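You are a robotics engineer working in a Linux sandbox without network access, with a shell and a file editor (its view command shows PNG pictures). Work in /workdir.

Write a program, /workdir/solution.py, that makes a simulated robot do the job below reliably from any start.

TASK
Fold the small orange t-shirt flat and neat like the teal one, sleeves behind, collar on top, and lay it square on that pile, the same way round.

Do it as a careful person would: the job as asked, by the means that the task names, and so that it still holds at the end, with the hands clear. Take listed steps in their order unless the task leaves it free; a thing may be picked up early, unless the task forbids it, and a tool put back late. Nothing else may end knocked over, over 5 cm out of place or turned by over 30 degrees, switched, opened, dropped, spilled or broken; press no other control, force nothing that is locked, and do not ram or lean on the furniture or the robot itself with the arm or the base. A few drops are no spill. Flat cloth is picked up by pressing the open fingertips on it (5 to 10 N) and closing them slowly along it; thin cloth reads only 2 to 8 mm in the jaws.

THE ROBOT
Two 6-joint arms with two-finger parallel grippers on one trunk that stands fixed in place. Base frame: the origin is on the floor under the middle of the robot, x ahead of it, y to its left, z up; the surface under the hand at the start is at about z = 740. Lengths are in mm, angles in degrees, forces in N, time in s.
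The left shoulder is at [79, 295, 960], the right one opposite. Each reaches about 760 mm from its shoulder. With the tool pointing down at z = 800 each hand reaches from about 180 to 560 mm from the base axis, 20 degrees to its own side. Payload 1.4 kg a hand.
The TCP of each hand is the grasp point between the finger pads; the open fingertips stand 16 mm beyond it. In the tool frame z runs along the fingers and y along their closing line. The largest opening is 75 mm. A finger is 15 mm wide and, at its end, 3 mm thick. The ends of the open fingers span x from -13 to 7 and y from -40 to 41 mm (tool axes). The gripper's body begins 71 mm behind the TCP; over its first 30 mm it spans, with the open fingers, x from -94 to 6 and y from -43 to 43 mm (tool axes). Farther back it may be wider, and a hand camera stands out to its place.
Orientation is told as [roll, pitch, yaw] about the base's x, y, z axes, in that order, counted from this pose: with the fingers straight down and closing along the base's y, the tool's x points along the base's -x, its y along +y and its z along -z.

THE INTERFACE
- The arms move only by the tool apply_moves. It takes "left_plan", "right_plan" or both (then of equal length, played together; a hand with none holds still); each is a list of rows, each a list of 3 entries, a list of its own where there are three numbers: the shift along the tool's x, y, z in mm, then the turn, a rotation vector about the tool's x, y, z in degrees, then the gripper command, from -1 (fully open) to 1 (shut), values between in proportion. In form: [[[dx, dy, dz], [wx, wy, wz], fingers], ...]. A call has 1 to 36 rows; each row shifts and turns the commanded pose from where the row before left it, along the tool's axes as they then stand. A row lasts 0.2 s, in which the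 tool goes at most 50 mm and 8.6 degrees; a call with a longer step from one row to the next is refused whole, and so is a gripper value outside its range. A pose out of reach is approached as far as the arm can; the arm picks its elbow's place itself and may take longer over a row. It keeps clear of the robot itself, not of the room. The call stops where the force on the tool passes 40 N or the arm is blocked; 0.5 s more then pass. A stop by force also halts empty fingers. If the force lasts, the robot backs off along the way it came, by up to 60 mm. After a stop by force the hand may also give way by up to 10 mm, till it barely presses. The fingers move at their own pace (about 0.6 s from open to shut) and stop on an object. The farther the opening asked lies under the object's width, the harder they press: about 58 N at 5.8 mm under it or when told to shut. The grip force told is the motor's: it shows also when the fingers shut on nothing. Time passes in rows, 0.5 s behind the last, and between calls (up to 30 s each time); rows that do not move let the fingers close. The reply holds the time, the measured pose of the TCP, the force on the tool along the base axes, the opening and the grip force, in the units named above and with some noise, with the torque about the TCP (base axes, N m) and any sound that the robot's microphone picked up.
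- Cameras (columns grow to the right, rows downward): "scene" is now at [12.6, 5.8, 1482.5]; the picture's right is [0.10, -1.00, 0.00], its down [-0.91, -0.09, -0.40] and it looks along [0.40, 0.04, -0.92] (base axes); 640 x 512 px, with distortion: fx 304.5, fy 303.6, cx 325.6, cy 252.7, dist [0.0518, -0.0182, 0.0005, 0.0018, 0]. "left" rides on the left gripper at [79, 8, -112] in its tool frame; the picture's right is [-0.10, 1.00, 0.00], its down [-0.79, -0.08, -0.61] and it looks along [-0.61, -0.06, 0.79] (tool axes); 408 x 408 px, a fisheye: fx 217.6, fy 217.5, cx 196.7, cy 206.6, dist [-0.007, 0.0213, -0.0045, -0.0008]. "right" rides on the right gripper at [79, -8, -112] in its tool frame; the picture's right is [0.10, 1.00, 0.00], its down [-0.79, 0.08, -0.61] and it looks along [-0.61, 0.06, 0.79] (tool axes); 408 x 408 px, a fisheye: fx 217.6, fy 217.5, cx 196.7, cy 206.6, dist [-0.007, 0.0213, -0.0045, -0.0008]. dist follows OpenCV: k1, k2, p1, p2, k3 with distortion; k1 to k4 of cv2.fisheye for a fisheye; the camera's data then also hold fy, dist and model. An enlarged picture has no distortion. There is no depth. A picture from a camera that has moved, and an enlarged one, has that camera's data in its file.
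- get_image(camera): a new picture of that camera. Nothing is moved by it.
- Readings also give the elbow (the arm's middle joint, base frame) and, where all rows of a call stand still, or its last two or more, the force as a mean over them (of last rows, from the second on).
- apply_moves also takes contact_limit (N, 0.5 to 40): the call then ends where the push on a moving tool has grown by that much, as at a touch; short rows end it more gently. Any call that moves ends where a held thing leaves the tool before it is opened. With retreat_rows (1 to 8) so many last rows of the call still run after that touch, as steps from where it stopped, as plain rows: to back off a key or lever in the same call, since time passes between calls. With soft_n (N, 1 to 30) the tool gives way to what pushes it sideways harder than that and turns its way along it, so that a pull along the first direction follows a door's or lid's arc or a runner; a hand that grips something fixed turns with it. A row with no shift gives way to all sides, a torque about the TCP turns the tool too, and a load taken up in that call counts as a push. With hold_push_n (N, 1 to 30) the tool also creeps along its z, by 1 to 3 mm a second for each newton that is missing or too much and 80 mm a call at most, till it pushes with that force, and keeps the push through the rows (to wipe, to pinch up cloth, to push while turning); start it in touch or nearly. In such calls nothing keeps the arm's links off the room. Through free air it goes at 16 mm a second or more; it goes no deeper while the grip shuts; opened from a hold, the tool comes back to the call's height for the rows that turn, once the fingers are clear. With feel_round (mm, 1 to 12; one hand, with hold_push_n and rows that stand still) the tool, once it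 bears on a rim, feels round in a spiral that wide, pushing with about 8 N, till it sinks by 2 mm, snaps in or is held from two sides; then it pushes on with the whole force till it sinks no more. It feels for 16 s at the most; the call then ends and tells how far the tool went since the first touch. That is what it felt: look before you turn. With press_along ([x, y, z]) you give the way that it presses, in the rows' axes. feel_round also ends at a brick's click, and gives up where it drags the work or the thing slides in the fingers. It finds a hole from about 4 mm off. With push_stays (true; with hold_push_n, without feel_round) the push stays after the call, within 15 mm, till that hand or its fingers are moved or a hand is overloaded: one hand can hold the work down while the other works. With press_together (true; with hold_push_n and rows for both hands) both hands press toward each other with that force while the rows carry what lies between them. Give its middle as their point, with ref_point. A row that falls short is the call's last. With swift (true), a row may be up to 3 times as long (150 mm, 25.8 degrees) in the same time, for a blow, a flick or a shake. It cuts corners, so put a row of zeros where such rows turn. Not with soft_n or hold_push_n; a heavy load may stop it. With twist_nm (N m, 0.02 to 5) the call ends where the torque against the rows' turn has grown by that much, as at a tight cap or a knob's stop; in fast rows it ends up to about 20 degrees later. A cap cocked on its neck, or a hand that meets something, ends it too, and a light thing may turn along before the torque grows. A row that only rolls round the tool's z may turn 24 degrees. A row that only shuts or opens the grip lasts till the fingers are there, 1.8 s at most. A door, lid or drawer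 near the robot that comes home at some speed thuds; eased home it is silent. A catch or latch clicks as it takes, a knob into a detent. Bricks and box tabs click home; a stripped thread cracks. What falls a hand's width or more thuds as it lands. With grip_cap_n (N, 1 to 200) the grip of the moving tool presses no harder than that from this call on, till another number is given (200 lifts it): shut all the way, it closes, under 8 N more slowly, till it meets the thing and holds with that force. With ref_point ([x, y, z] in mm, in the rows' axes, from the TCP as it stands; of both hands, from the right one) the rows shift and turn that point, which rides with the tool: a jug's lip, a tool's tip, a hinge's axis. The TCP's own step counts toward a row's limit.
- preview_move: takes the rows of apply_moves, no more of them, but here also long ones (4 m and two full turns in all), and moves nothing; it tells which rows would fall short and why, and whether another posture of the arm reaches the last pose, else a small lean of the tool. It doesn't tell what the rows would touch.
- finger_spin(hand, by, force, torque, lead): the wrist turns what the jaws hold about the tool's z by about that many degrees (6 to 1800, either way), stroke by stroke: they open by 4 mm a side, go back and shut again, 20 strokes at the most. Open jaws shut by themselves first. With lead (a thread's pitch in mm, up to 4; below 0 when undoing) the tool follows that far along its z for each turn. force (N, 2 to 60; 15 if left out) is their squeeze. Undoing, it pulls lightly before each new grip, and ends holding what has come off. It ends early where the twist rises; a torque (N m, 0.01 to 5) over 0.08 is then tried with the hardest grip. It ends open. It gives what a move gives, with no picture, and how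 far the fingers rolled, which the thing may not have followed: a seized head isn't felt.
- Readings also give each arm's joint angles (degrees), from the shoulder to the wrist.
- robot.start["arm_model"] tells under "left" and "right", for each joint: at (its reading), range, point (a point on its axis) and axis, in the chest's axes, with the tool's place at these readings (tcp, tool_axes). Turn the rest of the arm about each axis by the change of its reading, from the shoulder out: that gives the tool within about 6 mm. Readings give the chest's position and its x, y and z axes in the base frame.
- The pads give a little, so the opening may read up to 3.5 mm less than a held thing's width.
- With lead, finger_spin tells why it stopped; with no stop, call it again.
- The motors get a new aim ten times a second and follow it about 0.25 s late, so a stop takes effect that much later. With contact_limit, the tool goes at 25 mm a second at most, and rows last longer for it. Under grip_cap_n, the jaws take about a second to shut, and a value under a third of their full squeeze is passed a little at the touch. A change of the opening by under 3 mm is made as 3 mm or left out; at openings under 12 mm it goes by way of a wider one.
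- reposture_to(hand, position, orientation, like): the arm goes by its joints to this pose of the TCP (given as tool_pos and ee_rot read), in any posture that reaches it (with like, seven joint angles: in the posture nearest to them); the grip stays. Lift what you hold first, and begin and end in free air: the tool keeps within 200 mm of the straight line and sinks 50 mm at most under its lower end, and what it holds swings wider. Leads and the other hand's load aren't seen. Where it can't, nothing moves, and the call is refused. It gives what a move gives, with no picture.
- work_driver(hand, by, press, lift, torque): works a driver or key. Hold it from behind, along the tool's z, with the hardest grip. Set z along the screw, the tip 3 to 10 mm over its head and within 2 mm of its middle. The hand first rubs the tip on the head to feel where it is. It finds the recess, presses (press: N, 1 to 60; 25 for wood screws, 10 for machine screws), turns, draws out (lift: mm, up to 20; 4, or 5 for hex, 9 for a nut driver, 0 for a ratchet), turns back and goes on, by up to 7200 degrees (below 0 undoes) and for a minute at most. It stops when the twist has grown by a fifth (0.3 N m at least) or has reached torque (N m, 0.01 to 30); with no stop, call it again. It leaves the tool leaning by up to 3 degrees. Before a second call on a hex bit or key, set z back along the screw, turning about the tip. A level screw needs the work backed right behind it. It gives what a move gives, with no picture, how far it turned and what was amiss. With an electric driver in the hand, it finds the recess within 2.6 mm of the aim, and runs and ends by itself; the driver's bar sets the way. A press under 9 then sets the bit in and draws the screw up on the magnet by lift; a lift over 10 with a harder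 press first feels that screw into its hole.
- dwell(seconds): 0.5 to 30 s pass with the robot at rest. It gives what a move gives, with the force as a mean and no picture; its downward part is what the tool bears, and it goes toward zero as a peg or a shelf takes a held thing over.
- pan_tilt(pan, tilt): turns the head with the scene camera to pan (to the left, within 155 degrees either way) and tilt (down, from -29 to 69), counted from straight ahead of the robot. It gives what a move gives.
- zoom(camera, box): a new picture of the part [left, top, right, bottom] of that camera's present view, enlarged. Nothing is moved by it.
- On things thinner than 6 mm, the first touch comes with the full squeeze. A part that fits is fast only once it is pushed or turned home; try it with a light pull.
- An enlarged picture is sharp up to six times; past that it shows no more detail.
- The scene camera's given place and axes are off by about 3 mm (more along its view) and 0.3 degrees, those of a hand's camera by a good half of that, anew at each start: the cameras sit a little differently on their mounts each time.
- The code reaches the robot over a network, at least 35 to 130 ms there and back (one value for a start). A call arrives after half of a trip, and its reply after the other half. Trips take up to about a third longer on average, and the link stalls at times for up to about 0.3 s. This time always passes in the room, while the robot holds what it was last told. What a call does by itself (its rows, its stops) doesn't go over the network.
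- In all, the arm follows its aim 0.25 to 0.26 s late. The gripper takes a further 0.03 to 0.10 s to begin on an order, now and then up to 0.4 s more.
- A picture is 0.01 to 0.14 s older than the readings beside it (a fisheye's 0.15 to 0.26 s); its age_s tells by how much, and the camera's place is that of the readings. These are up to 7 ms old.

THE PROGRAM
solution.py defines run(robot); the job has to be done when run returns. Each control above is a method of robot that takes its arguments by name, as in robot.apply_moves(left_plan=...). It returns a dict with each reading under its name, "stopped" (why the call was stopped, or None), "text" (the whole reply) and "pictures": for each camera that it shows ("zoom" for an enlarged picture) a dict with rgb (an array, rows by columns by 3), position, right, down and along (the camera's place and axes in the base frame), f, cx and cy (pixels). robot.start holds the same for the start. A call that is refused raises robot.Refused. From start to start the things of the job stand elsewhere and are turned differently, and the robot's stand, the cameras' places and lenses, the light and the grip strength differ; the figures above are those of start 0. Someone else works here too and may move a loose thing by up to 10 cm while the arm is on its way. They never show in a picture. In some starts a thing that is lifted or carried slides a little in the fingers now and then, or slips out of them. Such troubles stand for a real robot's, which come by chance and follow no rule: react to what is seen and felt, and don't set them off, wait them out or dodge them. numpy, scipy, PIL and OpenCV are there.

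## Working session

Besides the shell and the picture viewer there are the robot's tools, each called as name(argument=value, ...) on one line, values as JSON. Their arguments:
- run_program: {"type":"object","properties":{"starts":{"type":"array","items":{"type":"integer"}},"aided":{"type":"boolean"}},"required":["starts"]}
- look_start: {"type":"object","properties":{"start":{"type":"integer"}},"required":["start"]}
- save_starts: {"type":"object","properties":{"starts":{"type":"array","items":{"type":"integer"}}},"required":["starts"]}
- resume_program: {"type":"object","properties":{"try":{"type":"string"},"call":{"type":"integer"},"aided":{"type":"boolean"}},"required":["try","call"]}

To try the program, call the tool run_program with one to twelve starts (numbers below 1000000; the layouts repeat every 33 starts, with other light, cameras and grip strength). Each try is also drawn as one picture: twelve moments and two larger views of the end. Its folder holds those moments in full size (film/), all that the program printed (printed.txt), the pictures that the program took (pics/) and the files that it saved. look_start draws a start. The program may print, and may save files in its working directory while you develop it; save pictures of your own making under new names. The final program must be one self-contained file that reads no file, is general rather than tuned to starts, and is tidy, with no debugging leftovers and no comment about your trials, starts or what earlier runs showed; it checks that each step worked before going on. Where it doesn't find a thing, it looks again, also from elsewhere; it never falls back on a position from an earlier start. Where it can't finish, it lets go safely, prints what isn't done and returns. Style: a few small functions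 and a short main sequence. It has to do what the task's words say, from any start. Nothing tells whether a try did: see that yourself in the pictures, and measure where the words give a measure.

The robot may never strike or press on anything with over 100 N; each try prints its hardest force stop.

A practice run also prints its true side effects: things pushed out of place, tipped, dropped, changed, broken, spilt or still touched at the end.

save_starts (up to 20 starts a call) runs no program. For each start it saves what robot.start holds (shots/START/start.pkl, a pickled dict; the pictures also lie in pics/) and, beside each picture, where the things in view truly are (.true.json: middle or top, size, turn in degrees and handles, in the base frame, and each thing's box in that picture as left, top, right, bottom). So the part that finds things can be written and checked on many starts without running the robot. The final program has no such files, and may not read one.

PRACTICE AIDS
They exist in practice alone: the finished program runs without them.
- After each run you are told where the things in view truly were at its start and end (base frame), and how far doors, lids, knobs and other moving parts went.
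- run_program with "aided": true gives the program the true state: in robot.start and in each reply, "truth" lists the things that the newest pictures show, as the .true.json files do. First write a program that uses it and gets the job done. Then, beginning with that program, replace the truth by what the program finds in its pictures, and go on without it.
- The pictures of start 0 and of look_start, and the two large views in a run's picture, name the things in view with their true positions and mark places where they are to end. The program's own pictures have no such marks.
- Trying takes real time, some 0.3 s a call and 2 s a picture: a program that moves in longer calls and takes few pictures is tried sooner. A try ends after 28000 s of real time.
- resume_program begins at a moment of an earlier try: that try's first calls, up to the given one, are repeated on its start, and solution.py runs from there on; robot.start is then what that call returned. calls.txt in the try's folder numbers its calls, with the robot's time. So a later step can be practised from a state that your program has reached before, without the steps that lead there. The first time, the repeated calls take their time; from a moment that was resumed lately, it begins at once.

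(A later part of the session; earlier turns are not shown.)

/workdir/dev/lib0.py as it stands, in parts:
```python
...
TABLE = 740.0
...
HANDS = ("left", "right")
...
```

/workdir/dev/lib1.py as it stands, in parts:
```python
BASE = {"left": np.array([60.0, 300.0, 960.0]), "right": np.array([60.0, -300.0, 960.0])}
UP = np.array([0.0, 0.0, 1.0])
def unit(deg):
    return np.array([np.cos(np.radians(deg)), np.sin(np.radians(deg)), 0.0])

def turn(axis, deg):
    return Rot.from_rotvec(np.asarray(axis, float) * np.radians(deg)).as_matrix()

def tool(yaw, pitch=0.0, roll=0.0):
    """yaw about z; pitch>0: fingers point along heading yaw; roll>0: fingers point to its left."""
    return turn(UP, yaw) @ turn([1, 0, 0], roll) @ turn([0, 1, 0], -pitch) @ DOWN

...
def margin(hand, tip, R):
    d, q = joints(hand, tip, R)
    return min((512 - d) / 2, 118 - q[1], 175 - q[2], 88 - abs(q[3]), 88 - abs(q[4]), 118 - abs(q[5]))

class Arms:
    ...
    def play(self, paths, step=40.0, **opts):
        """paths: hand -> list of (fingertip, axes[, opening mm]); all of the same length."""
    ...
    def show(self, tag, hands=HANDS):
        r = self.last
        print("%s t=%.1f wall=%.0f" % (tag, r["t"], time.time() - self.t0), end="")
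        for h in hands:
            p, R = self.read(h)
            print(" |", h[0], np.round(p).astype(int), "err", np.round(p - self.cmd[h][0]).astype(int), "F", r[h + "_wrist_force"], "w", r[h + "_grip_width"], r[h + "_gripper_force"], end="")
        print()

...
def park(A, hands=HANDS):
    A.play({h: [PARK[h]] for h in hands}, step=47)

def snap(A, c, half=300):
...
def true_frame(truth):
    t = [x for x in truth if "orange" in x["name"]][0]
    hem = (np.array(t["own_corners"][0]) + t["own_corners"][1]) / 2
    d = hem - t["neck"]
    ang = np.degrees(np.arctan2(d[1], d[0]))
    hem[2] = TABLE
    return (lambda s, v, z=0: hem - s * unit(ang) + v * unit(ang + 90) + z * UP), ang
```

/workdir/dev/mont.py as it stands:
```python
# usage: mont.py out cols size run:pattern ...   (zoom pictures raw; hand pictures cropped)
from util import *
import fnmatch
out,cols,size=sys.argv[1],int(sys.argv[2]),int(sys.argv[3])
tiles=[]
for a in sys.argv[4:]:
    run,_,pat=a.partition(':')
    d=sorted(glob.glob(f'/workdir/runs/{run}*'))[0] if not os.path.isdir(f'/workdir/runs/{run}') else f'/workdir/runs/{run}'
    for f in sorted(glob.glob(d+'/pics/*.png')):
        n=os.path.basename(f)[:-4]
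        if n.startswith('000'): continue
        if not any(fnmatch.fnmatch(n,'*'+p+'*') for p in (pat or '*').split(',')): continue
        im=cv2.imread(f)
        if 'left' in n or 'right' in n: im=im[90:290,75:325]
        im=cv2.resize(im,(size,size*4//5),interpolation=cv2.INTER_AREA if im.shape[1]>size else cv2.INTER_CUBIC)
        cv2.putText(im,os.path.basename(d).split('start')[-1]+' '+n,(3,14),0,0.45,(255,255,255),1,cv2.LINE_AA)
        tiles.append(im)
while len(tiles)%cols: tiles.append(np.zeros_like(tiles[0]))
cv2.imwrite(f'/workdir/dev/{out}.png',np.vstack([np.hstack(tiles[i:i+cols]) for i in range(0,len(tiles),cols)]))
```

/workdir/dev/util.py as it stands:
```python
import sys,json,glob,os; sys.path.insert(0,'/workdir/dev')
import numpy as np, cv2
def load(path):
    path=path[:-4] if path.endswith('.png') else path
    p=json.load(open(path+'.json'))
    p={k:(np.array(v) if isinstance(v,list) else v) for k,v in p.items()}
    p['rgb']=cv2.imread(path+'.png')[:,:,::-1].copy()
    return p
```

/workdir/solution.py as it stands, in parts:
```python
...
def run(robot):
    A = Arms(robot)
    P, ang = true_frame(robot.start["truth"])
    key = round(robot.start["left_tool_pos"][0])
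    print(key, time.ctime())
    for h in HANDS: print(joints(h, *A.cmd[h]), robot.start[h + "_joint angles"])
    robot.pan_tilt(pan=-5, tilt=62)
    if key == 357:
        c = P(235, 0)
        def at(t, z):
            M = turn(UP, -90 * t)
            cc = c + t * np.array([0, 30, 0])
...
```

View /workdir/dev/a.png

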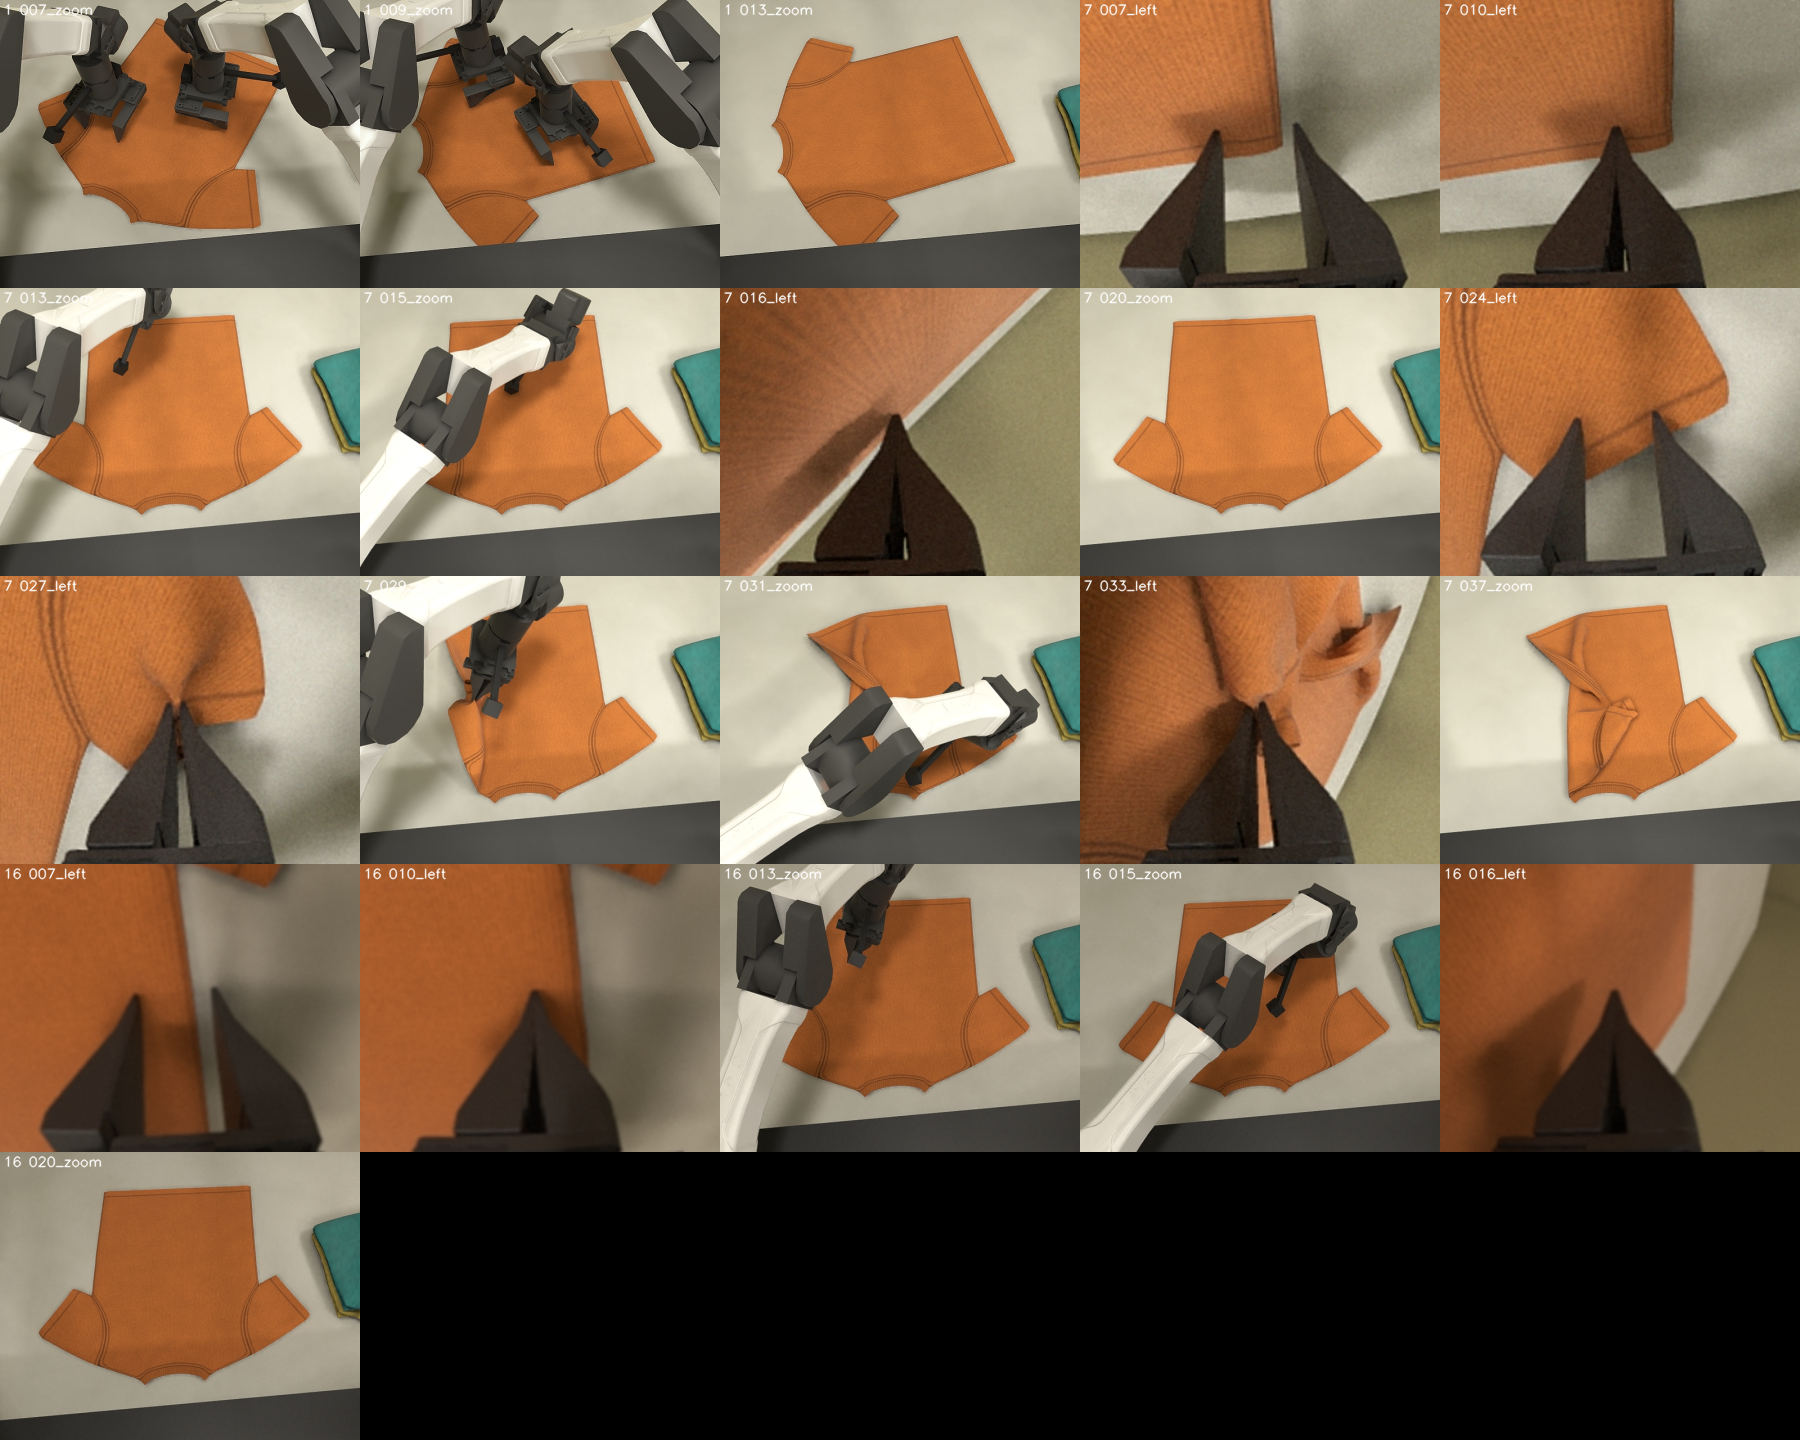

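```bash
cd /workdir; python3 - <<'E'
import pickle
K={}
for s in range(33):
    d=pickle.load(open(f'/workdir/shots/{s}/start.pkl','rb'))
    K[s]=[round(x) for x in d['left_tool_pos']+d['right_tool_pos']]
open('/workdir/dev/keys.py','w').write('KEYS = '+repr(K)+'''
def layout(robot):
    v = np.array(list(robot.start["left_tool_pos"]) + list(robot.start["right_tool_pos"]))
    return min(KEYS, key=lambda k: np.abs(v - KEYS[k]).sum())
''')
E
cat > dev/lib2.py <<'E'

def frame(hem, ang):
    hem = np.array([hem[0], hem[1], TABLE])
    return lambda s, v, z=0: hem - s * unit(ang) + v * unit(ang + 90) + z * UP

def outward(hand, p):
    d = p - BASE[hand]
    return np.degrees(np.arctan2(d[1], d[0]))

def lean(hand, p, R, axis=None, want=4):
    side = unit(outward(hand, p) - 90)
    axis = side if axis is None else axis * np.sign(axis @ side)
    opts = [turn(axis, a) @ R for a in range(0, 61, 2)]
    return next((Q for Q in opts if margin(hand, p, Q) > want), max(opts, key=lambda Q: margin(hand, p, Q)))

def slide(A, P0, a0, hem1, a1, sc, half=120, opening=0, depth=6, z0=0, along=None):
    c0, c1 = P0(sc, 0), frame(hem1, a1)(sc, 0)
    rot = a1 - a0
    d = unit(90 - rot / 2 if along is None else along)
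    n = int(max(abs(rot) / 7, np.linalg.norm(c1 - c0) / 25)) + 1
    paths = {}
    for h, sg in (("left", 1), ("right", -1)):
        ts = np.linspace(0, 1, n + 1)
        pts = [c0 + t * (c1 - c0) + turn(UP, rot * t) @ d * half * sg for t in ts]
        yaw = outward(h, pts[n // 2]) - rot / 2
        paths[h] = [(p + (z0 - depth) * UP, lean(h, p, tool(yaw + rot * t))) for p, t in zip(pts, ts)]
    A.play({h: [(p[0][0] + 90 * UP, lean(h, p[0][0] + 90 * UP, p[0][1]), opening), (p[0][0] + 30 * UP, p[0][1])] for h, p in paths.items()}, step=47)
    A.play({h: p[:1] for h, p in paths.items()}, step=12); A.show("slide pressed")
    A.play({h: p[1:] for h, p in paths.items()}); A.show("slid")
    A.play({h: [(p[-1][0] + 25 * UP, p[-1][1]), (p[-1][0] + 90 * UP, lean(h, p[-1][0] + 90 * UP, p[-1][1]))] for h, p in paths.items()})

def pinch(A, spots, opening, depth=10, cap=None, pics=True):
    A.play({h: [(p + 90 * UP, lean(h, p + 90 * UP, R), opening), (p + 25 * UP, R)] for h, (p, R) in spots.items()}, step=47)
    A.play({h: [(p - depth * UP, R)] for h, (p, R) in spots.items()}, step=12)
    A.show("pressed", spots)
    if pics:
        for h in spots: A.robot.get_image(camera=h)
    A.play({h: [(p - depth * UP, R, 0)] for h, (p, R) in spots.items()}, **({"grip_cap_n": cap} if cap else {}))
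    A.show("shut", spots)

def corners(A):
    return np.array([x for x in A.truth if "orange" in x["name"]][0]["own_corners"])
E
cat > dev/e3.py <<'E'

VAR = {0: ("par", 18, None), 1: ("par", 26, None), 4: ("par", 34, 25), 7: ("perp", 22, None), 19: ("perp", 32, 25), 23: ("par", 26, 6)}

def side_fold(A, P, ang, sg, kind, opening, cap, line=92):
    inset = 6 + opening / 2 if kind == "par" else 12
    grips = {"right": (14 if kind == "par" else opening / 2 + 6, 166 - inset), "left": (333, 252 - inset - (0 if kind == "par" else 8))}
    paths = {}
    for h, (s, v) in grips.items():
        r = v - line
        pts = [P(s, sg * (line + r * np.cos(np.pi * t)), min(1, t * 8) * 14 + 0.7 * r * np.sin(np.pi * t)) for t in np.linspace(0, 1, 13)]
        yaw = ang + (90 if kind == "perp" else 0)
        if kind == "par" and h == "left": yaw += 180
        if kind == "par" and h == "right": yaw += 0
        paths[h] = [(p, lean(h, p, tool(yaw), None if i or kind == "par" else tool(yaw)[:, 1])) for i, p in enumerate(pts)]
    pinch(A, {h: p[0] for h, p in paths.items()}, opening, cap=cap)
    A.play({h: p[1:7] for h, p in paths.items()}); A.show("half"); snap(A, P(220, 0))
    A.play({h: p[7:] for h, p in paths.items()}); A.show("over")
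    for h in HANDS: A.robot.get_image(camera=h)
    A.play({h: [(*p[-1], 30), (p[-1][0] + 90 * UP, lean(h, p[-1][0] + 90 * UP, p[-1][1]))] for h, p in paths.items()}, step=30)
    park(A); snap(A, P(220, 0))
    print(corners(A).tolist())

def run(robot):
    A = Arms(robot)
    k = layout(robot)
    P, ang = true_frame(robot.start["truth"])
    robot.pan_tilt(pan=0, tilt=62)
    slide(A, P, ang, (475, -170), -93, 250)
    park(A); snap(A, (475, 50))
    P, ang = true_frame(A.truth); print("now", P(0, 0), ang)
    side_fold(A, P, ang, -1, *VAR[k])
    print(time.ctime())
E
cat dev/lib0.py dev/lib1.py dev/keys.py dev/lib2.py dev/e3.py > solution.py
```

```text
(no output)
```

run_program(starts=[0,1,4,7,19,23], aided=true)

```text
start 0: the program ran to its end; ended at 27 s after 21 calls; force stops 0; side effects: none; picture: runs/006_start0/film.png
truly, at the start (base frame, mm): small orange t-shirt middle [445.0, 68.0, 742.0], its own corners (two of the hem, then the upper outer ends) [[697.0, 201.0, 742.0], [652.0, -129.0, 742.0], [297.0, -167.0, 743.0], [366.0, 333.0, 743.0]], the middle of its top edge [244.0, 95.0, 742.0], 100% lying open; folded teal t-shirt middle [449.0, -390.0, 771.0], turned 114.0 degrees; folded yellow t-shirt middle [436.0, -386.0, 750.0], turned 112.0 degrees
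truly, at the end (base frame, mm): small orange t-shirt middle [498.0, 59.0, 742.0], its own corners (two of the hem, then the upper outer ends) [[683.0, -152.0, 742.0], [352.0, -185.0, 742.0], [238.0, 151.0, 742.0], [738.0, 194.0, 742.0]], the middle of its top edge [482.0, 260.0, 742.0], 100% lying open; folded teal t-shirt middle [449.0, -390.0, 771.0], turned 114.0 degrees; folded yellow t-shirt middle [436.0, -386.0, 750.0], turned 112.0 degrees
slide pressed t=5.4 wall=7 | l [349 159 741] err [3 0 7] F [-0.5, 1.3, 7.0] w 0.0 44.5 | r [511 -14 747] err [ 3  4 13] F [-0.5, 0.3, 5.8] w 0.0 44.5
slid t=8.6 wall=28 | l [568 170 743] err [-2  2  9] F [-0.3, 0.1, 3.6] w 0.0 44.7 | r [416 -10 744] err [ 9 -1 10] F [3.3, 0.1, 4.4] w 0.0 45.3
now [ 517.5 -168.5  740. ] -85.2640240625622
  !! margin left 0 [254. 144. 830.] 76.0 [-23. -29. 177.  -5. -10. 121.]
  !! margin left 1 [254. 144. 765.] 66.0 [-24.  16. 179. -49.  -8. 121.]
  !! margin left 0 [254. 144. 730.] 74.0 [-24.  44. 178. -75.  -8. 121.]
pressed t=17.1 wall=40 | r [ 368 -164  824] err [ 2  3 94] F [-0.2, 0.5, 0.8] w 17.8 0.1 | l [257 148 835] err [  3   4 105] F [-0.5, 1.0, 2.0] w 18.0 0.1
  !! margin left 0 [254. 144. 730.] 74.0 [-24.  44. 178. -75.  -8. 121.]
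shut t=18.2 wall=43 | r [ 366 -164  822] err [ 0  3 92] F [-0.6, 0.0, 1.1] w 0.0 44.5 | l [257 149 834] err [  3   5 104] F [0.3, -0.2, 1.4] w 0.0 45.4
  !! margin left 0 [259. 144. 776.] 78.0 [-24.   4. 177. -32.  -7. 121.]
  !! margin left 1 [273. 145. 805.] 83.0 [-22.  -9. 176. -22.  -8. 119.]
half t=21.0 wall=45 | l [392 160 965] err [ -6   4 110] F [-3.4, 0.2, -1.6] w 0.0 44.5 | r [ 424 -161  886] err [-1  1 90] F [-3.1, -0.8, 0.0] w 0.0 44.5
over t=22.9 wall=48 | l [545 165 878] err [  2  -3 124] F [-3.2, 0.2, 0.2] w 0.0 44.0 | r [ 483 -156  848] err [ 0  2 94] F [-2.9, -0.2, -0.9] w 0.0 44.0
[[683.0, -152.0, 742.0], [352.0, -185.0, 742.0], [238.0, 151.0, 742.0], [738.0, 194.0, 742.0]]
Sun Dec 27 09:09:59 2026

start 1: the program ran to its end; ended at 30 s after 21 calls; force stops 0; side effects: none; picture: runs/006_start1/film.png
truly, at the start (base frame, mm): small orange t-shirt middle [435.0, 23.0, 742.0], its own corners (two of the hem, then the upper outer ends) [[648.0, 213.0, 742.0], [683.0, -118.0, 742.0], [347.0, -240.0, 743.0], [294.0, 262.0, 743.0]], the middle of its top edge [233.0, 2.0, 742.0], 100% lying open; folded teal t-shirt middle [364.0, -412.0, 771.0], turned 97.0 degrees; folded yellow t-shirt middle [351.0, -410.0, 750.0], turned 94.0 degrees
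truly, at the end (base frame, mm): small orange t-shirt middle [490.0, 66.0, 742.0], its own corners (two of the hem, then the upper outer ends) [[675.0, -143.0, 742.0], [344.0, -176.0, 742.0], [231.0, 161.0, 742.0], [730.0, 199.0, 742.0]], the middle of its top edge [476.0, 264.0, 742.0], 100% lying open; folded teal t-shirt middle [364.0, -412.0, 771.0], turned 97.0 degrees; folded yellow t-shirt middle [351.0, -410.0, 750.0], turned 94.0 degrees
slide pressed t=5.6 wall=8 | l [328  99 743] err [3 0 9] F [0.2, 1.7, 8.2] w 0.0 40.4 | r [511 -55 744] err [ 3  1 10] F [-2.1, -1.2, 2.8] w 0.0 40.1
slid t=9.2 wall=30 | l [578 159 744] err [-2  2 10] F [-6.0, 2.0, 2.4] w 0.0 40.1 | r [404   0 743] err [ 7 -2  9] F [2.0, -0.7, 5.4] w 0.0 40.1
now [ 509.5 -159.5  740. ] -85.47716605166961
  !! margin left 0 [251. 154. 830.] 89.0 [-21. -32. 174.   5.  -9. 119.]
  !! margin left 1 [251. 154. 765.] 81.0 [-23.   4. 176. -27.  -7. 119.]
  !! margin left 0 [251. 154. 730.] 81.0 [-23.  29. 176. -52.  -7. 119.]
pressed t=19.3 wall=44 | r [ 364 -157  758] err [ 2  0 28] F [0.5, -0.4, 0.6] w 26.4 0.0 | l [255 156 764] err [ 4  1 34] F [0.5, 0.0, 0.3] w 27.0 0.0
  !! margin left 0 [251. 154. 730.] 81.0 [-23.  29. 176. -52.  -7. 119.]
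shut t=20.5 wall=47 | r [ 365 -157  757] err [ 3  1 27] F [0.3, -0.1, 0.6] w 0.0 37.4 | l [255 156 764] err [ 4  2 34] F [0.3, -0.2, 0.9] w 0.0 39.1
  !! margin left 0 [256. 154. 775.] 88.0 [-23.  -2. 174. -20.  -6. 119.]
half t=23.1 wall=50 | l [393 166 890] err [ 1  0 37] F [-2.1, 0.2, -0.7] w 0.0 39.8 | r [ 416 -152  818] err [-1  1 26] F [-1.9, -1.2, 0.0] w 0.0 36.8
over t=25.0 wall=52 | l [535 173 794] err [ 3 -3 40] F [-0.2, -0.1, 0.4] w 0.0 39.5 | r [ 470 -147  782] err [-1  2 28] F [-2.3, -1.0, 1.1] w 0.0 36.3
[[675.0, -143.0, 742.0], [344.0, -176.0, 742.0], [231.0, 161.0, 742.0], [730.0, 199.0, 742.0]]
Sun Dec 27 09:10:04 2026

start 4: the program ran to its end; ended at 30 s after 21 calls; force stops 0; side effects: none; picture: runs/006_start4/film.png
truly, at the start (base frame, mm): small orange t-shirt middle [452.0, 44.0, 742.0], its own corners (two of the hem, then the upper outer ends) [[659.0, 240.0, 742.0], [704.0, -90.0, 742.0], [372.0, -221.0, 743.0], [304.0, 279.0, 743.0]], the middle of its top edge [251.0, 17.0, 742.0], 100% lying open; folded teal t-shirt middle [392.0, -375.0, 771.0], turned 91.0 degrees; folded yellow t-shirt middle [381.0, -367.0, 750.0], turned 89.0 degrees
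truly, at the end (base frame, mm): small orange t-shirt middle [487.0, 68.0, 742.0], its own corners (two of the hem, then the upper outer ends) [[701.0, -111.0, 742.0], [380.0, -194.0, 742.0], [215.0, 124.0, 742.0], [705.0, 235.0, 742.0]], the middle of its top edge [444.0, 262.0, 742.0], 100% lying open; folded teal t-shirt middle [392.0, -375.0, 771.0], turned 91.0 degrees; folded yellow t-shirt middle [381.0, -367.0, 750.0], turned 89.0 degrees
slide pressed t=5.5 wall=7 | l [344 116 743] err [ 3 -2  9] F [-0.5, 1.1, 5.8] w 0.0 43.7 | r [530 -32 748] err [ 4  3 14] F [-2.6, -0.9, 5.1] w 0.0 43.3
slid t=9.1 wall=29 | l [574 164 746] err [-6  8 12] F [1.6, -0.3, 7.0] w 0.0 43.2 | r [402   0 744] err [ 6 -3 10] F [3.5, 0.5, 4.3] w 0.0 43.5
now [ 540.5 -152.5  740. ] -76.89438412633476
  !! margin left 0 [242. 120. 830.] 37.0 [-31. -15. 186. -36.  -9. 139.]
  !! margin left 1 [242. 120. 765.] 51.0 [-33.  44. 183. -86.  -8. 139.]
  !! margin left 0 [242. 120. 730.] 73.0 [ -33.   68.  178. -105.   -8.  139.]
pressed t=19.1 wall=44 | r [ 378 -207  835] err [-20 -35 105] F [-0.2, 0.3, 0.7] w 34.6 0.0 | l [248 156 847] err [  6  36 117] F [-0.2, -1.2, 0.4] w 34.1 0.0
  !! margin left 0 [242. 120. 730.] 73.0 [ -33.   68.  178. -105.   -8.  139.]
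shut t=21.6 wall=48 | r [ 377 -208  834] err [-21 -36 104] F [-0.6, -0.2, 0.0] w 0.0 18.2 | l [247 155 847] err [  5  35 117] F [-0.7, 0.1, 0.5] w 0.0 37.7
  !! margin left 0 [247. 121. 774.] 46.0 [ -31.   55.  184. -102.   -9.  138.]
  !! margin left 1 [260. 124. 802.] 46.0 [-29.  17. 184. -64.  -9. 135.]
  !! margin left 2 [281. 129. 822.] 81.0 [-26. -10. 176. -25.  -7. 132.]
  !! margin left 3 [309. 135. 837.] 115.0 [-23. -13. 168. -13.  -6. 128.]
  !! margin left 4 [341. 143. 847.] 160.0 [-20.  -9. 158.  -2.  -5. 125.]
  !! margin left 5 [375. 151. 850.] 196.0 [-17.  -3. 149.   2.  -4. 121.]
half t=23.6 wall=50 | l [380 164 972] err [  5  13 123] F [-0.7, 0.7, -1.7] w 0.0 37.9 | r [ 425 -197  893] err [-23 -37 103] F [-3.5, -0.8, -0.7] w 0.0 18.4
  !! margin left 0 [410. 159. 847.] 240.0 [-14.   5. 139.   9.  -4. 118.]
over t=26.1 wall=53 | l [519 176 890] err [ 10  -6 136] F [-3.7, 0.5, -0.6] w 0.0 38.3 | r [ 475 -184  859] err [-23 -36 105] F [0.3, 0.0, 0.6] w 0.0 17.8
[[701.0, -111.0, 742.0], [380.0, -194.0, 742.0], [215.0, 124.0, 742.0], [705.0, 235.0, 742.0]]
Sun Dec 27 09:10:03 2026

start 7: the program ran to its end; ended at 33 s after 21 calls; force stops 0; side effects: none; picture: runs/006_start7/film.png
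truly, at the start (base frame, mm): small orange t-shirt middle [429.0, -1.0, 742.0], its own corners (two of the hem, then the upper outer ends) [[668.0, 155.0, 742.0], [652.0, -178.0, 742.0], [302.0, -247.0, 743.0], [326.0, 257.0, 743.0]], the middle of its top edge [226.0, 9.0, 742.0], 100% lying open; folded teal t-shirt middle [415.0, -405.0, 771.0], turned 100.0 degrees; folded yellow t-shirt middle [402.0, -406.0, 750.0], turned 98.0 degrees
truly, at the end (base frame, mm): small orange t-shirt middle [533.0, 54.0, 746.0], its own corners (two of the hem, then the upper outer ends) [[663.0, -167.0, 742.0], [462.0, -159.0, 761.0], [514.0, 179.0, 759.0], [722.0, 185.0, 742.0]], the middle of its top edge [463.0, 251.0, 742.0], 67% lying open; folded teal t-shirt middle [415.0, -405.0, 771.0], turned 100.0 degrees; folded yellow t-shirt middle [402.0, -406.0, 750.0], turned 98.0 degrees
slide pressed t=5.2 wall=7 | l [328  83 743] err [ 3 -2  9] F [-0.4, 2.6, 5.6] w 0.0 42.6 | r [498 -81 745] err [ 3  3 11] F [-1.1, 0.0, 3.3] w 0.0 42.2
slid t=8.4 wall=28 | l [571 165 743] err [-2  1  9] F [3.3, -2.8, 4.3] w 0.0 42.6 | r [408  -7 744] err [ 5 -2 10] F [2.9, -0.2, 4.3] w 0.0 41.9
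now [ 509.  -170.5  740. ] -85.7390368822578
pressed t=18.7 wall=46 | r [ 357 -164  742] err [ 3  1 12] F [0.9, -0.4, 7.2] w 20.9 0.1 | l [255 141 743] err [ 2 -3 13] F [1.9, -0.3, 8.0] w 22.6 0.2
shut t=24.4 wall=81 | r [ 357 -164  742] err [ 3  1 12] F [1.3, -0.5, 6.1] w 4.0 18.7 | l [255 140 743] err [ 2 -4 13] F [0.7, 0.3, 5.6] w 2.9 20.1
half t=26.4 wall=93 | l [392 152 859] err [-1 -3  7] F [-3.3, 1.1, -1.2] w 2.7 20.4 | r [ 416 -159  800] err [0 2 2] F [-2.8, -1.3, 0.2] w 3.8 18.2
over t=28.2 wall=106 | l [530 162 765] err [-2 -3 11] F [-3.8, -0.3, 0.8] w 2.7 20.1 | r [ 476 -153  758] err [-1  3  4] F [-3.0, -0.2, -0.3] w 3.8 18.1
[[663.0, -167.0, 742.0], [462.0, -159.0, 761.0], [514.0, 179.0, 759.0], [722.0, 185.0, 742.0]]
Sun Dec 27 09:11:08 2026

start 19: the program ran to its end; ended at 31 s after 21 calls; force stops 0; side effects: none; picture: runs/006_start19/film.png
truly, at the start (base frame, mm): small orange t-shirt middle [440.0, 53.0, 742.0], its own corners (two of the hem, then the upper outer ends) [[666.0, 226.0, 742.0], [677.0, -107.0, 742.0], [333.0, -203.0, 743.0], [317.0, 301.0, 743.0]], the middle of its top edge [237.0, 46.0, 742.0], 100% lying open; folded teal t-shirt middle [355.0, -374.0, 771.0], turned 115.0 degrees; folded yellow t-shirt middle [343.0, -369.0, 750.0], turned 113.0 degrees
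truly, at the end (base frame, mm): small orange t-shirt middle [538.0, 67.0, 746.0], its own corners (two of the hem, then the upper outer ends) [[661.0, -151.0, 742.0], [459.0, -143.0, 753.0], [523.0, 182.0, 757.0], [726.0, 187.0, 742.0]], the middle of its top edge [470.0, 264.0, 742.0], 65% lying open; folded teal t-shirt middle [355.0, -374.0, 771.0], turned 115.0 degrees; folded yellow t-shirt middle [343.0, -369.0, 750.0], turned 113.0 degrees
slide pressed t=5.5 wall=7 | l [335 130 740] err [ 2 -3  6] F [0.9, 1.7, 3.7] w 0.0 44.5 | r [514 -28 744] err [ 4  1 10] F [1.3, 0.1, 3.2] w 0.0 44.1
slid t=9.2 wall=31 | l [579 163 745] err [ 2  2 11] F [2.6, -0.8, 2.1] w 0.0 44.8 | r [409  -1 743] err [9 0 9] F [4.0, 0.3, 4.7] w 0.0 44.7
now [ 505.  -158.5  740. ] -87.98573833139791
pressed t=18.8 wall=48 | r [ 354 -142  741] err [ 4  0 11] F [-1.3, -0.9, 8.4] w 32.0 0.1 | l [263 164 741] err [ 1 -2 11] F [-0.2, 1.2, 13.2] w 32.0 0.0
shut t=21.7 wall=68 | r [ 354 -142  742] err [ 4  0 12] F [-0.5, -0.1, 7.4] w 4.0 25.9 | l [263 164 741] err [ 1 -2 11] F [-0.4, 0.7, 11.3] w 3.2 26.0
half t=23.7 wall=81 | l [398 169 853] err [-3 -2  1] F [-2.9, 0.7, -1.0] w 3.2 25.4 | r [ 412 -136  800] err [-1  3  2] F [-2.9, -0.7, 0.3] w 4.0 25.5
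over t=25.6 wall=92 | l [540 170 757] err [-1 -6  3] F [-5.5, 0.5, 0.9] w 3.2 25.0 | r [ 474 -132  758] err [0 5 4] F [-1.6, -0.5, 0.5] w 4.0 25.5
[[661.0, -151.0, 742.0], [459.0, -143.0, 753.0], [523.0, 182.0, 757.0], [726.0, 187.0, 742.0]]
Sun Dec 27 09:10:54 2026

start 23: the program ran to its end; ended at 31 s after 21 calls; force stops 0; side effects: none; picture: runs/006_start23/film.png
truly, at the start (base frame, mm): small orange t-shirt middle [426.0, 54.0, 742.0], its own corners (two of the hem, then the upper outer ends) [[662.0, 215.0, 742.0], [653.0, -118.0, 742.0], [305.0, -195.0, 743.0], [317.0, 309.0, 743.0]], the middle of its top edge [223.0, 59.0, 742.0], 100% lying open; folded teal t-shirt middle [359.0, -329.0, 771.0], turned 92.0 degrees; folded yellow t-shirt middle [348.0, -322.0, 750.0], turned 89.0 degrees
truly, at the end (base frame, mm): small orange t-shirt middle [513.0, 69.0, 744.0], its own corners (two of the hem, then the upper outer ends) [[642.0, -157.0, 742.0], [450.0, -154.0, 754.0], [542.0, 164.0, 768.0], [719.0, 187.0, 742.0]], the middle of its top edge [465.0, 269.0, 742.0], 73% lying open; folded teal t-shirt middle [359.0, -329.0, 771.0], turned 92.0 degrees; folded yellow t-shirt middle [348.0, -322.0, 750.0], turned 89.0 degrees
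slide pressed t=5.4 wall=7 | l [323 136 742] err [ 2 -2  8] F [-0.4, 0.9, 8.0] w 0.0 43.1 | r [495 -25 743] err [2 4 9] F [-1.1, 0.0, 4.0] w 0.0 43.8
slid t=8.8 wall=28 | l [572 167 744] err [-3  3 10] F [-0.6, 0.3, 3.3] w 0.0 43.4 | r [410  -4 743] err [8 0 9] F [4.0, 0.6, 4.3] w 0.0 43.6
now [ 493.5 -161.5  740. ] -88.59630031074721
pressed t=18.3 wall=46 | r [ 350 -149  739] err [4 3 9] F [-1.8, -1.8, 8.8] w 26.4 0.4 | l [271 148 749] err [ 19 -18  19] F [-1.4, 1.5, 11.0] w 26.2 0.0
shut t=21.5 wall=68 | r [ 352 -146  739] err [5 5 9] F [-0.8, 0.0, 7.0] w 2.6 9.3 | l [270 152 745] err [ 17 -14  15] F [-1.5, 0.5, 5.6] w 2.9 10.4
half t=23.6 wall=79 | l [392 167 854] err [-2 -2  1] F [-1.9, 1.0, -0.5] w 2.9 9.6 | r [ 399 -147  794] err [-2  2  1] F [-1.9, -0.3, 0.7] w 2.5 9.0
over t=25.4 wall=88 | l [533 170 758] err [-2 -3  4] F [-3.8, 1.3, 0.5] w 2.9 9.3 | r [ 453 -146  757] err [-3  3  3] F [-0.7, 0.7, 0.6] w 2.5 9.3
[[642.0, -157.0, 742.0], [450.0, -154.0, 754.0], [542.0, 164.0, 768.0], [719.0, 187.0, 742.0]]
Sun Dec 27 09:10:48 2026
```

```bash
cd /workdir; ls runs/006_start7/pics/*.png | xargs -n1 basename | tr '\n' ' '; python3 dev/mont.py a 6 320 006_start7:01[2-9]_,02?_ 006_start19:01[2-9]_,02?_ 006_start23:01[2-9]_,02?_
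```

```text
000_left.png 000_right.png 000_scene.png 009_scene.png 010_zoom.png 014_right.png 015_left.png 019_zoom.png 021_left.png 022_right.png 026_zoom.png 
```

View /workdir/dev/a.png

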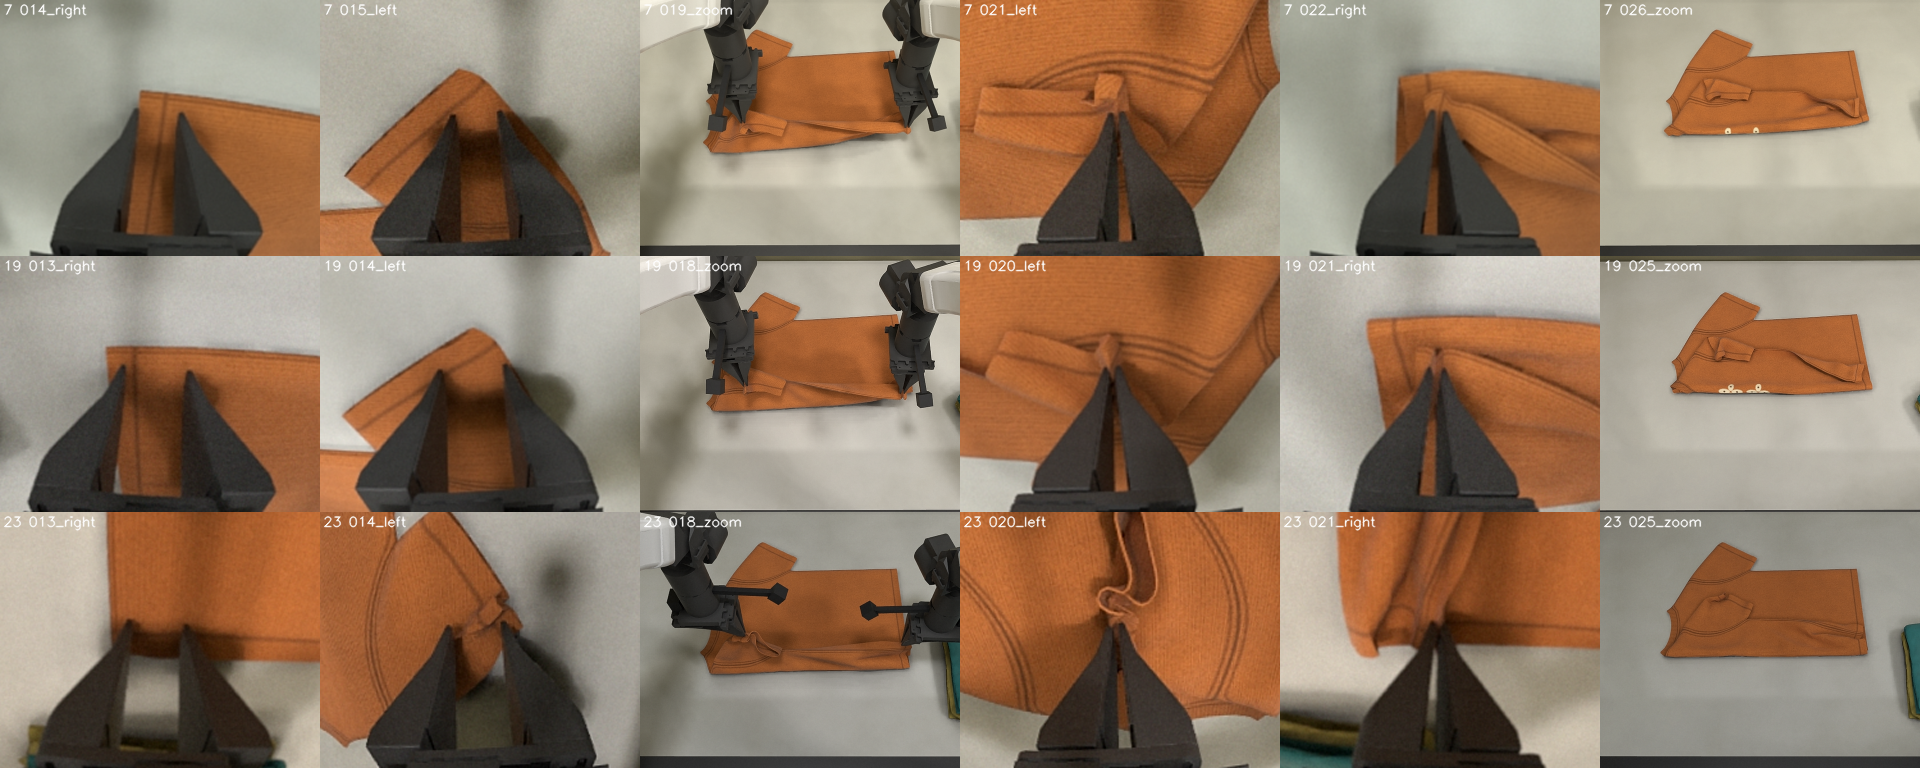

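```bash
cd /workdir; python3 -c "
import cv2,numpy as np
a=[cv2.resize(cv2.imread('runs/'+n+'.png')[30:330,80:580],None,fx=1.9,fy=1.9,interpolation=cv2.INTER_CUBIC) for n in ['006_start7/pics/026_zoom','006_start19/pics/025_zoom','006_start23/pics/025_zoom']]
a.append(cv2.resize(cv2.imread('runs/006_start23/pics/018_zoom.png')[60:360,80:580],None,fx=1.9,fy=1.9,interpolation=cv2.INTER_CUBIC))
cv2.imwrite('dev/a.png',np.vstack([np.hstack(a[:2]),np.hstack(a[2:])]))"
```

```text
(no output)
```

View /workdir/dev/a.png

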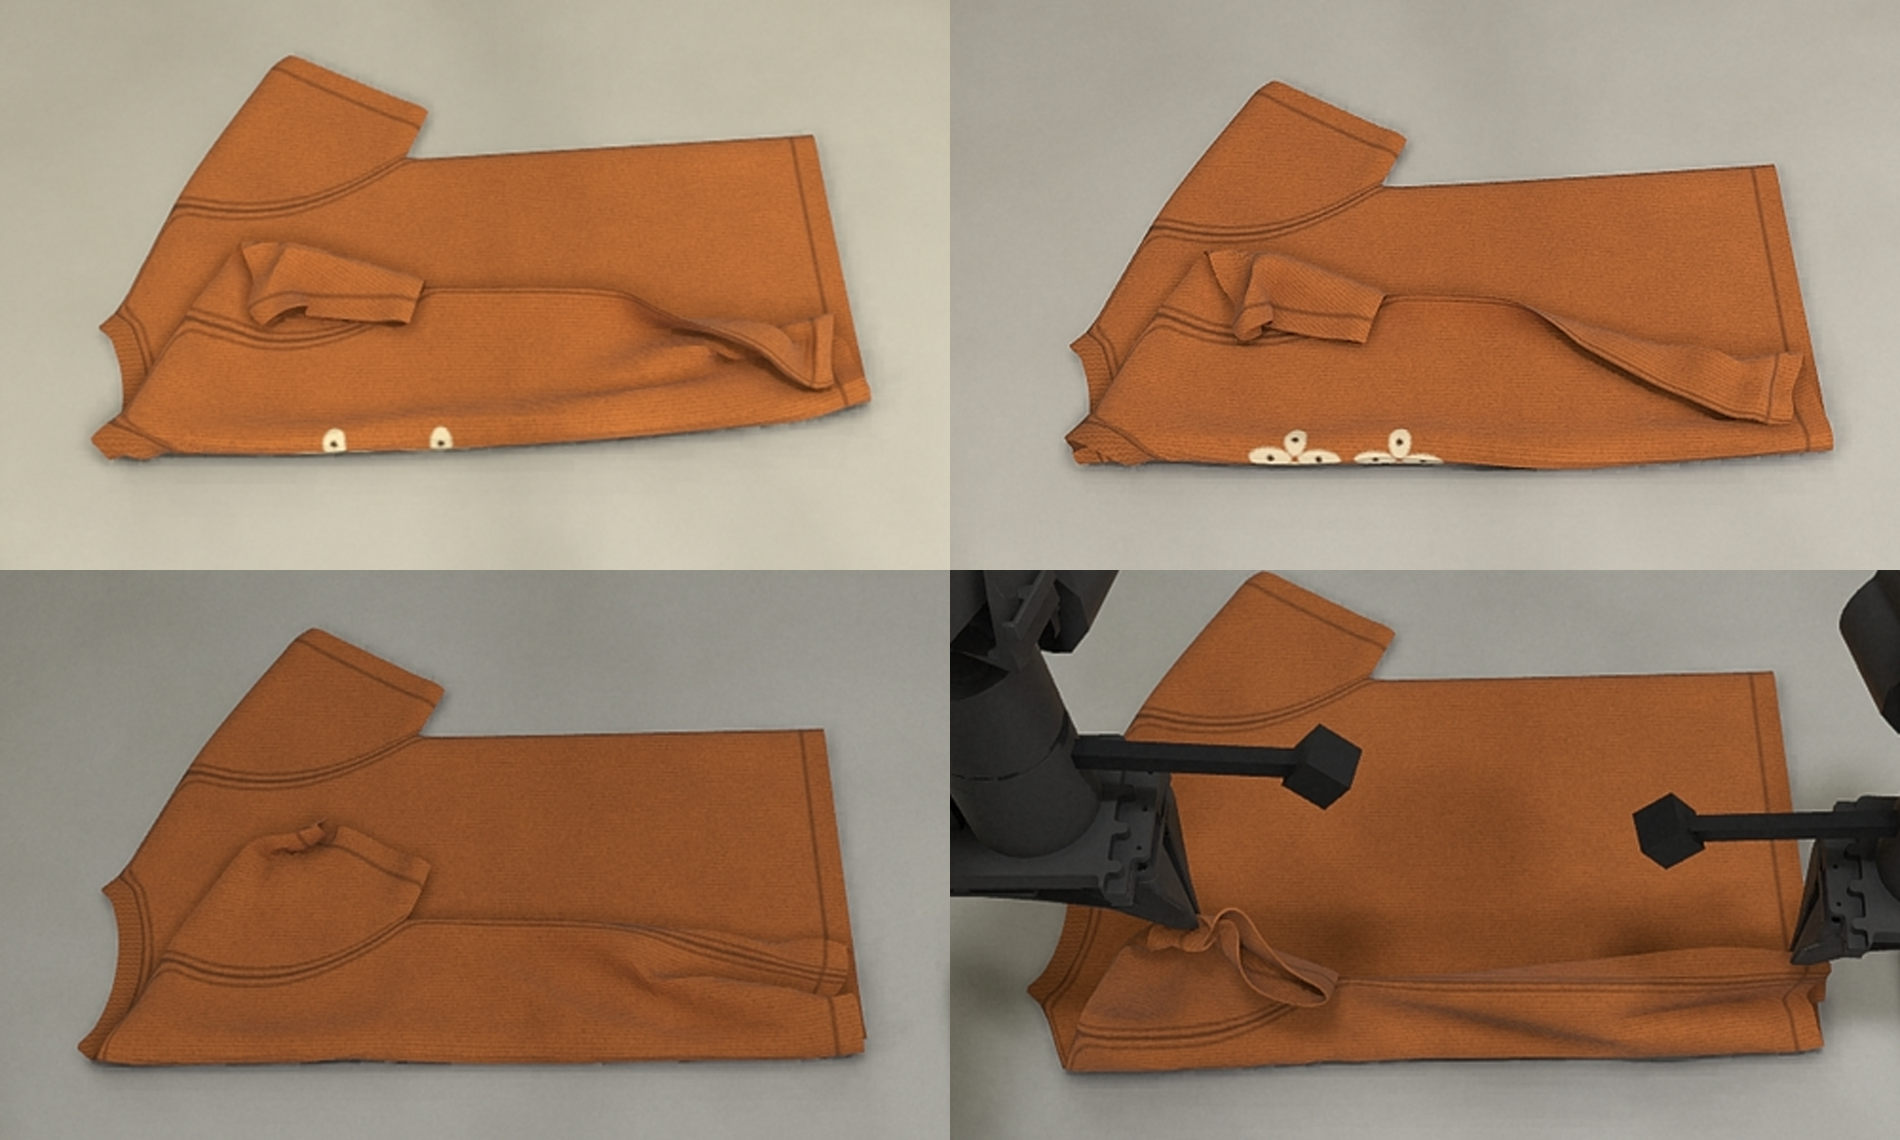

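```bash
cd /workdir; cat > dev/log.py <<'E'
import builtins
_log = open("log.txt", "w")
def print(*a, **k):
    builtins.print(*a, file=_log, flush=True, **k)
E
cat > dev/e4.py <<'E'

VAR = {1: (12, 26, 0, False), 2: (25, 22, 0, False), 4: (45, 30, 25, False), 16: (60, 45, 25, False), 19: (45, 30, 25, True), 23: (60, 45, 25, True), 22: (12, 40, 0, False), 18: (72, 60, 30, False)}

def run(robot):
    A = Arms(robot)
    phi, op, push, hold = VAR[layout(robot)]
    P, ang = true_frame(robot.start["truth"])
    robot.pan_tilt(pan=10, tilt=62)
    R = tool(ang, 0, -phi)
    inward = -unit(ang + 90)
    def at(d, z, o):
        return (P(260 - 60, 166 - d, z) - (o / 2 + 3) * R[:, 1], R, o)
    if hold:
        p = P(200, -20)
        Rr = lean("right", p, tool(30, 20))
        A.play({"right": [(p + 100 * UP, Rr, 0), (p + 20 * UP, Rr), (p - 6 * UP, Rr)]}, step=30)
    else:
        park(A, ["right"])
    gap = 8 if push == 0 else 14
    A.play({"left": [at(-gap, 90, op), at(-gap, 20, op)]}, step=47)
    A.play({"left": [at(-gap, -7, op)]}, step=12); A.show("pressed")
    robot.get_image(camera="left")
    if push:
        A.play({"left": [at(push, -7, op)]}, step=10); A.show("pushed")
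    robot.get_image(camera="left")
    A.play({"left": [at(push, -7, op / 3)[:2] + (0,)]}, grip_cap_n=25); A.show("shut")
    robot.get_image(camera="left")
    A.play({"left": [at(push + 10, 45, 0)]}, step=20); A.show("lifted")
    robot.get_image(camera="left")
    snap(A, P(200, 150), 100)
E
cat dev/lib0.py dev/log.py dev/lib1.py dev/keys.py dev/lib2.py dev/e4.py > solution.py
```

```text
(no output)
```

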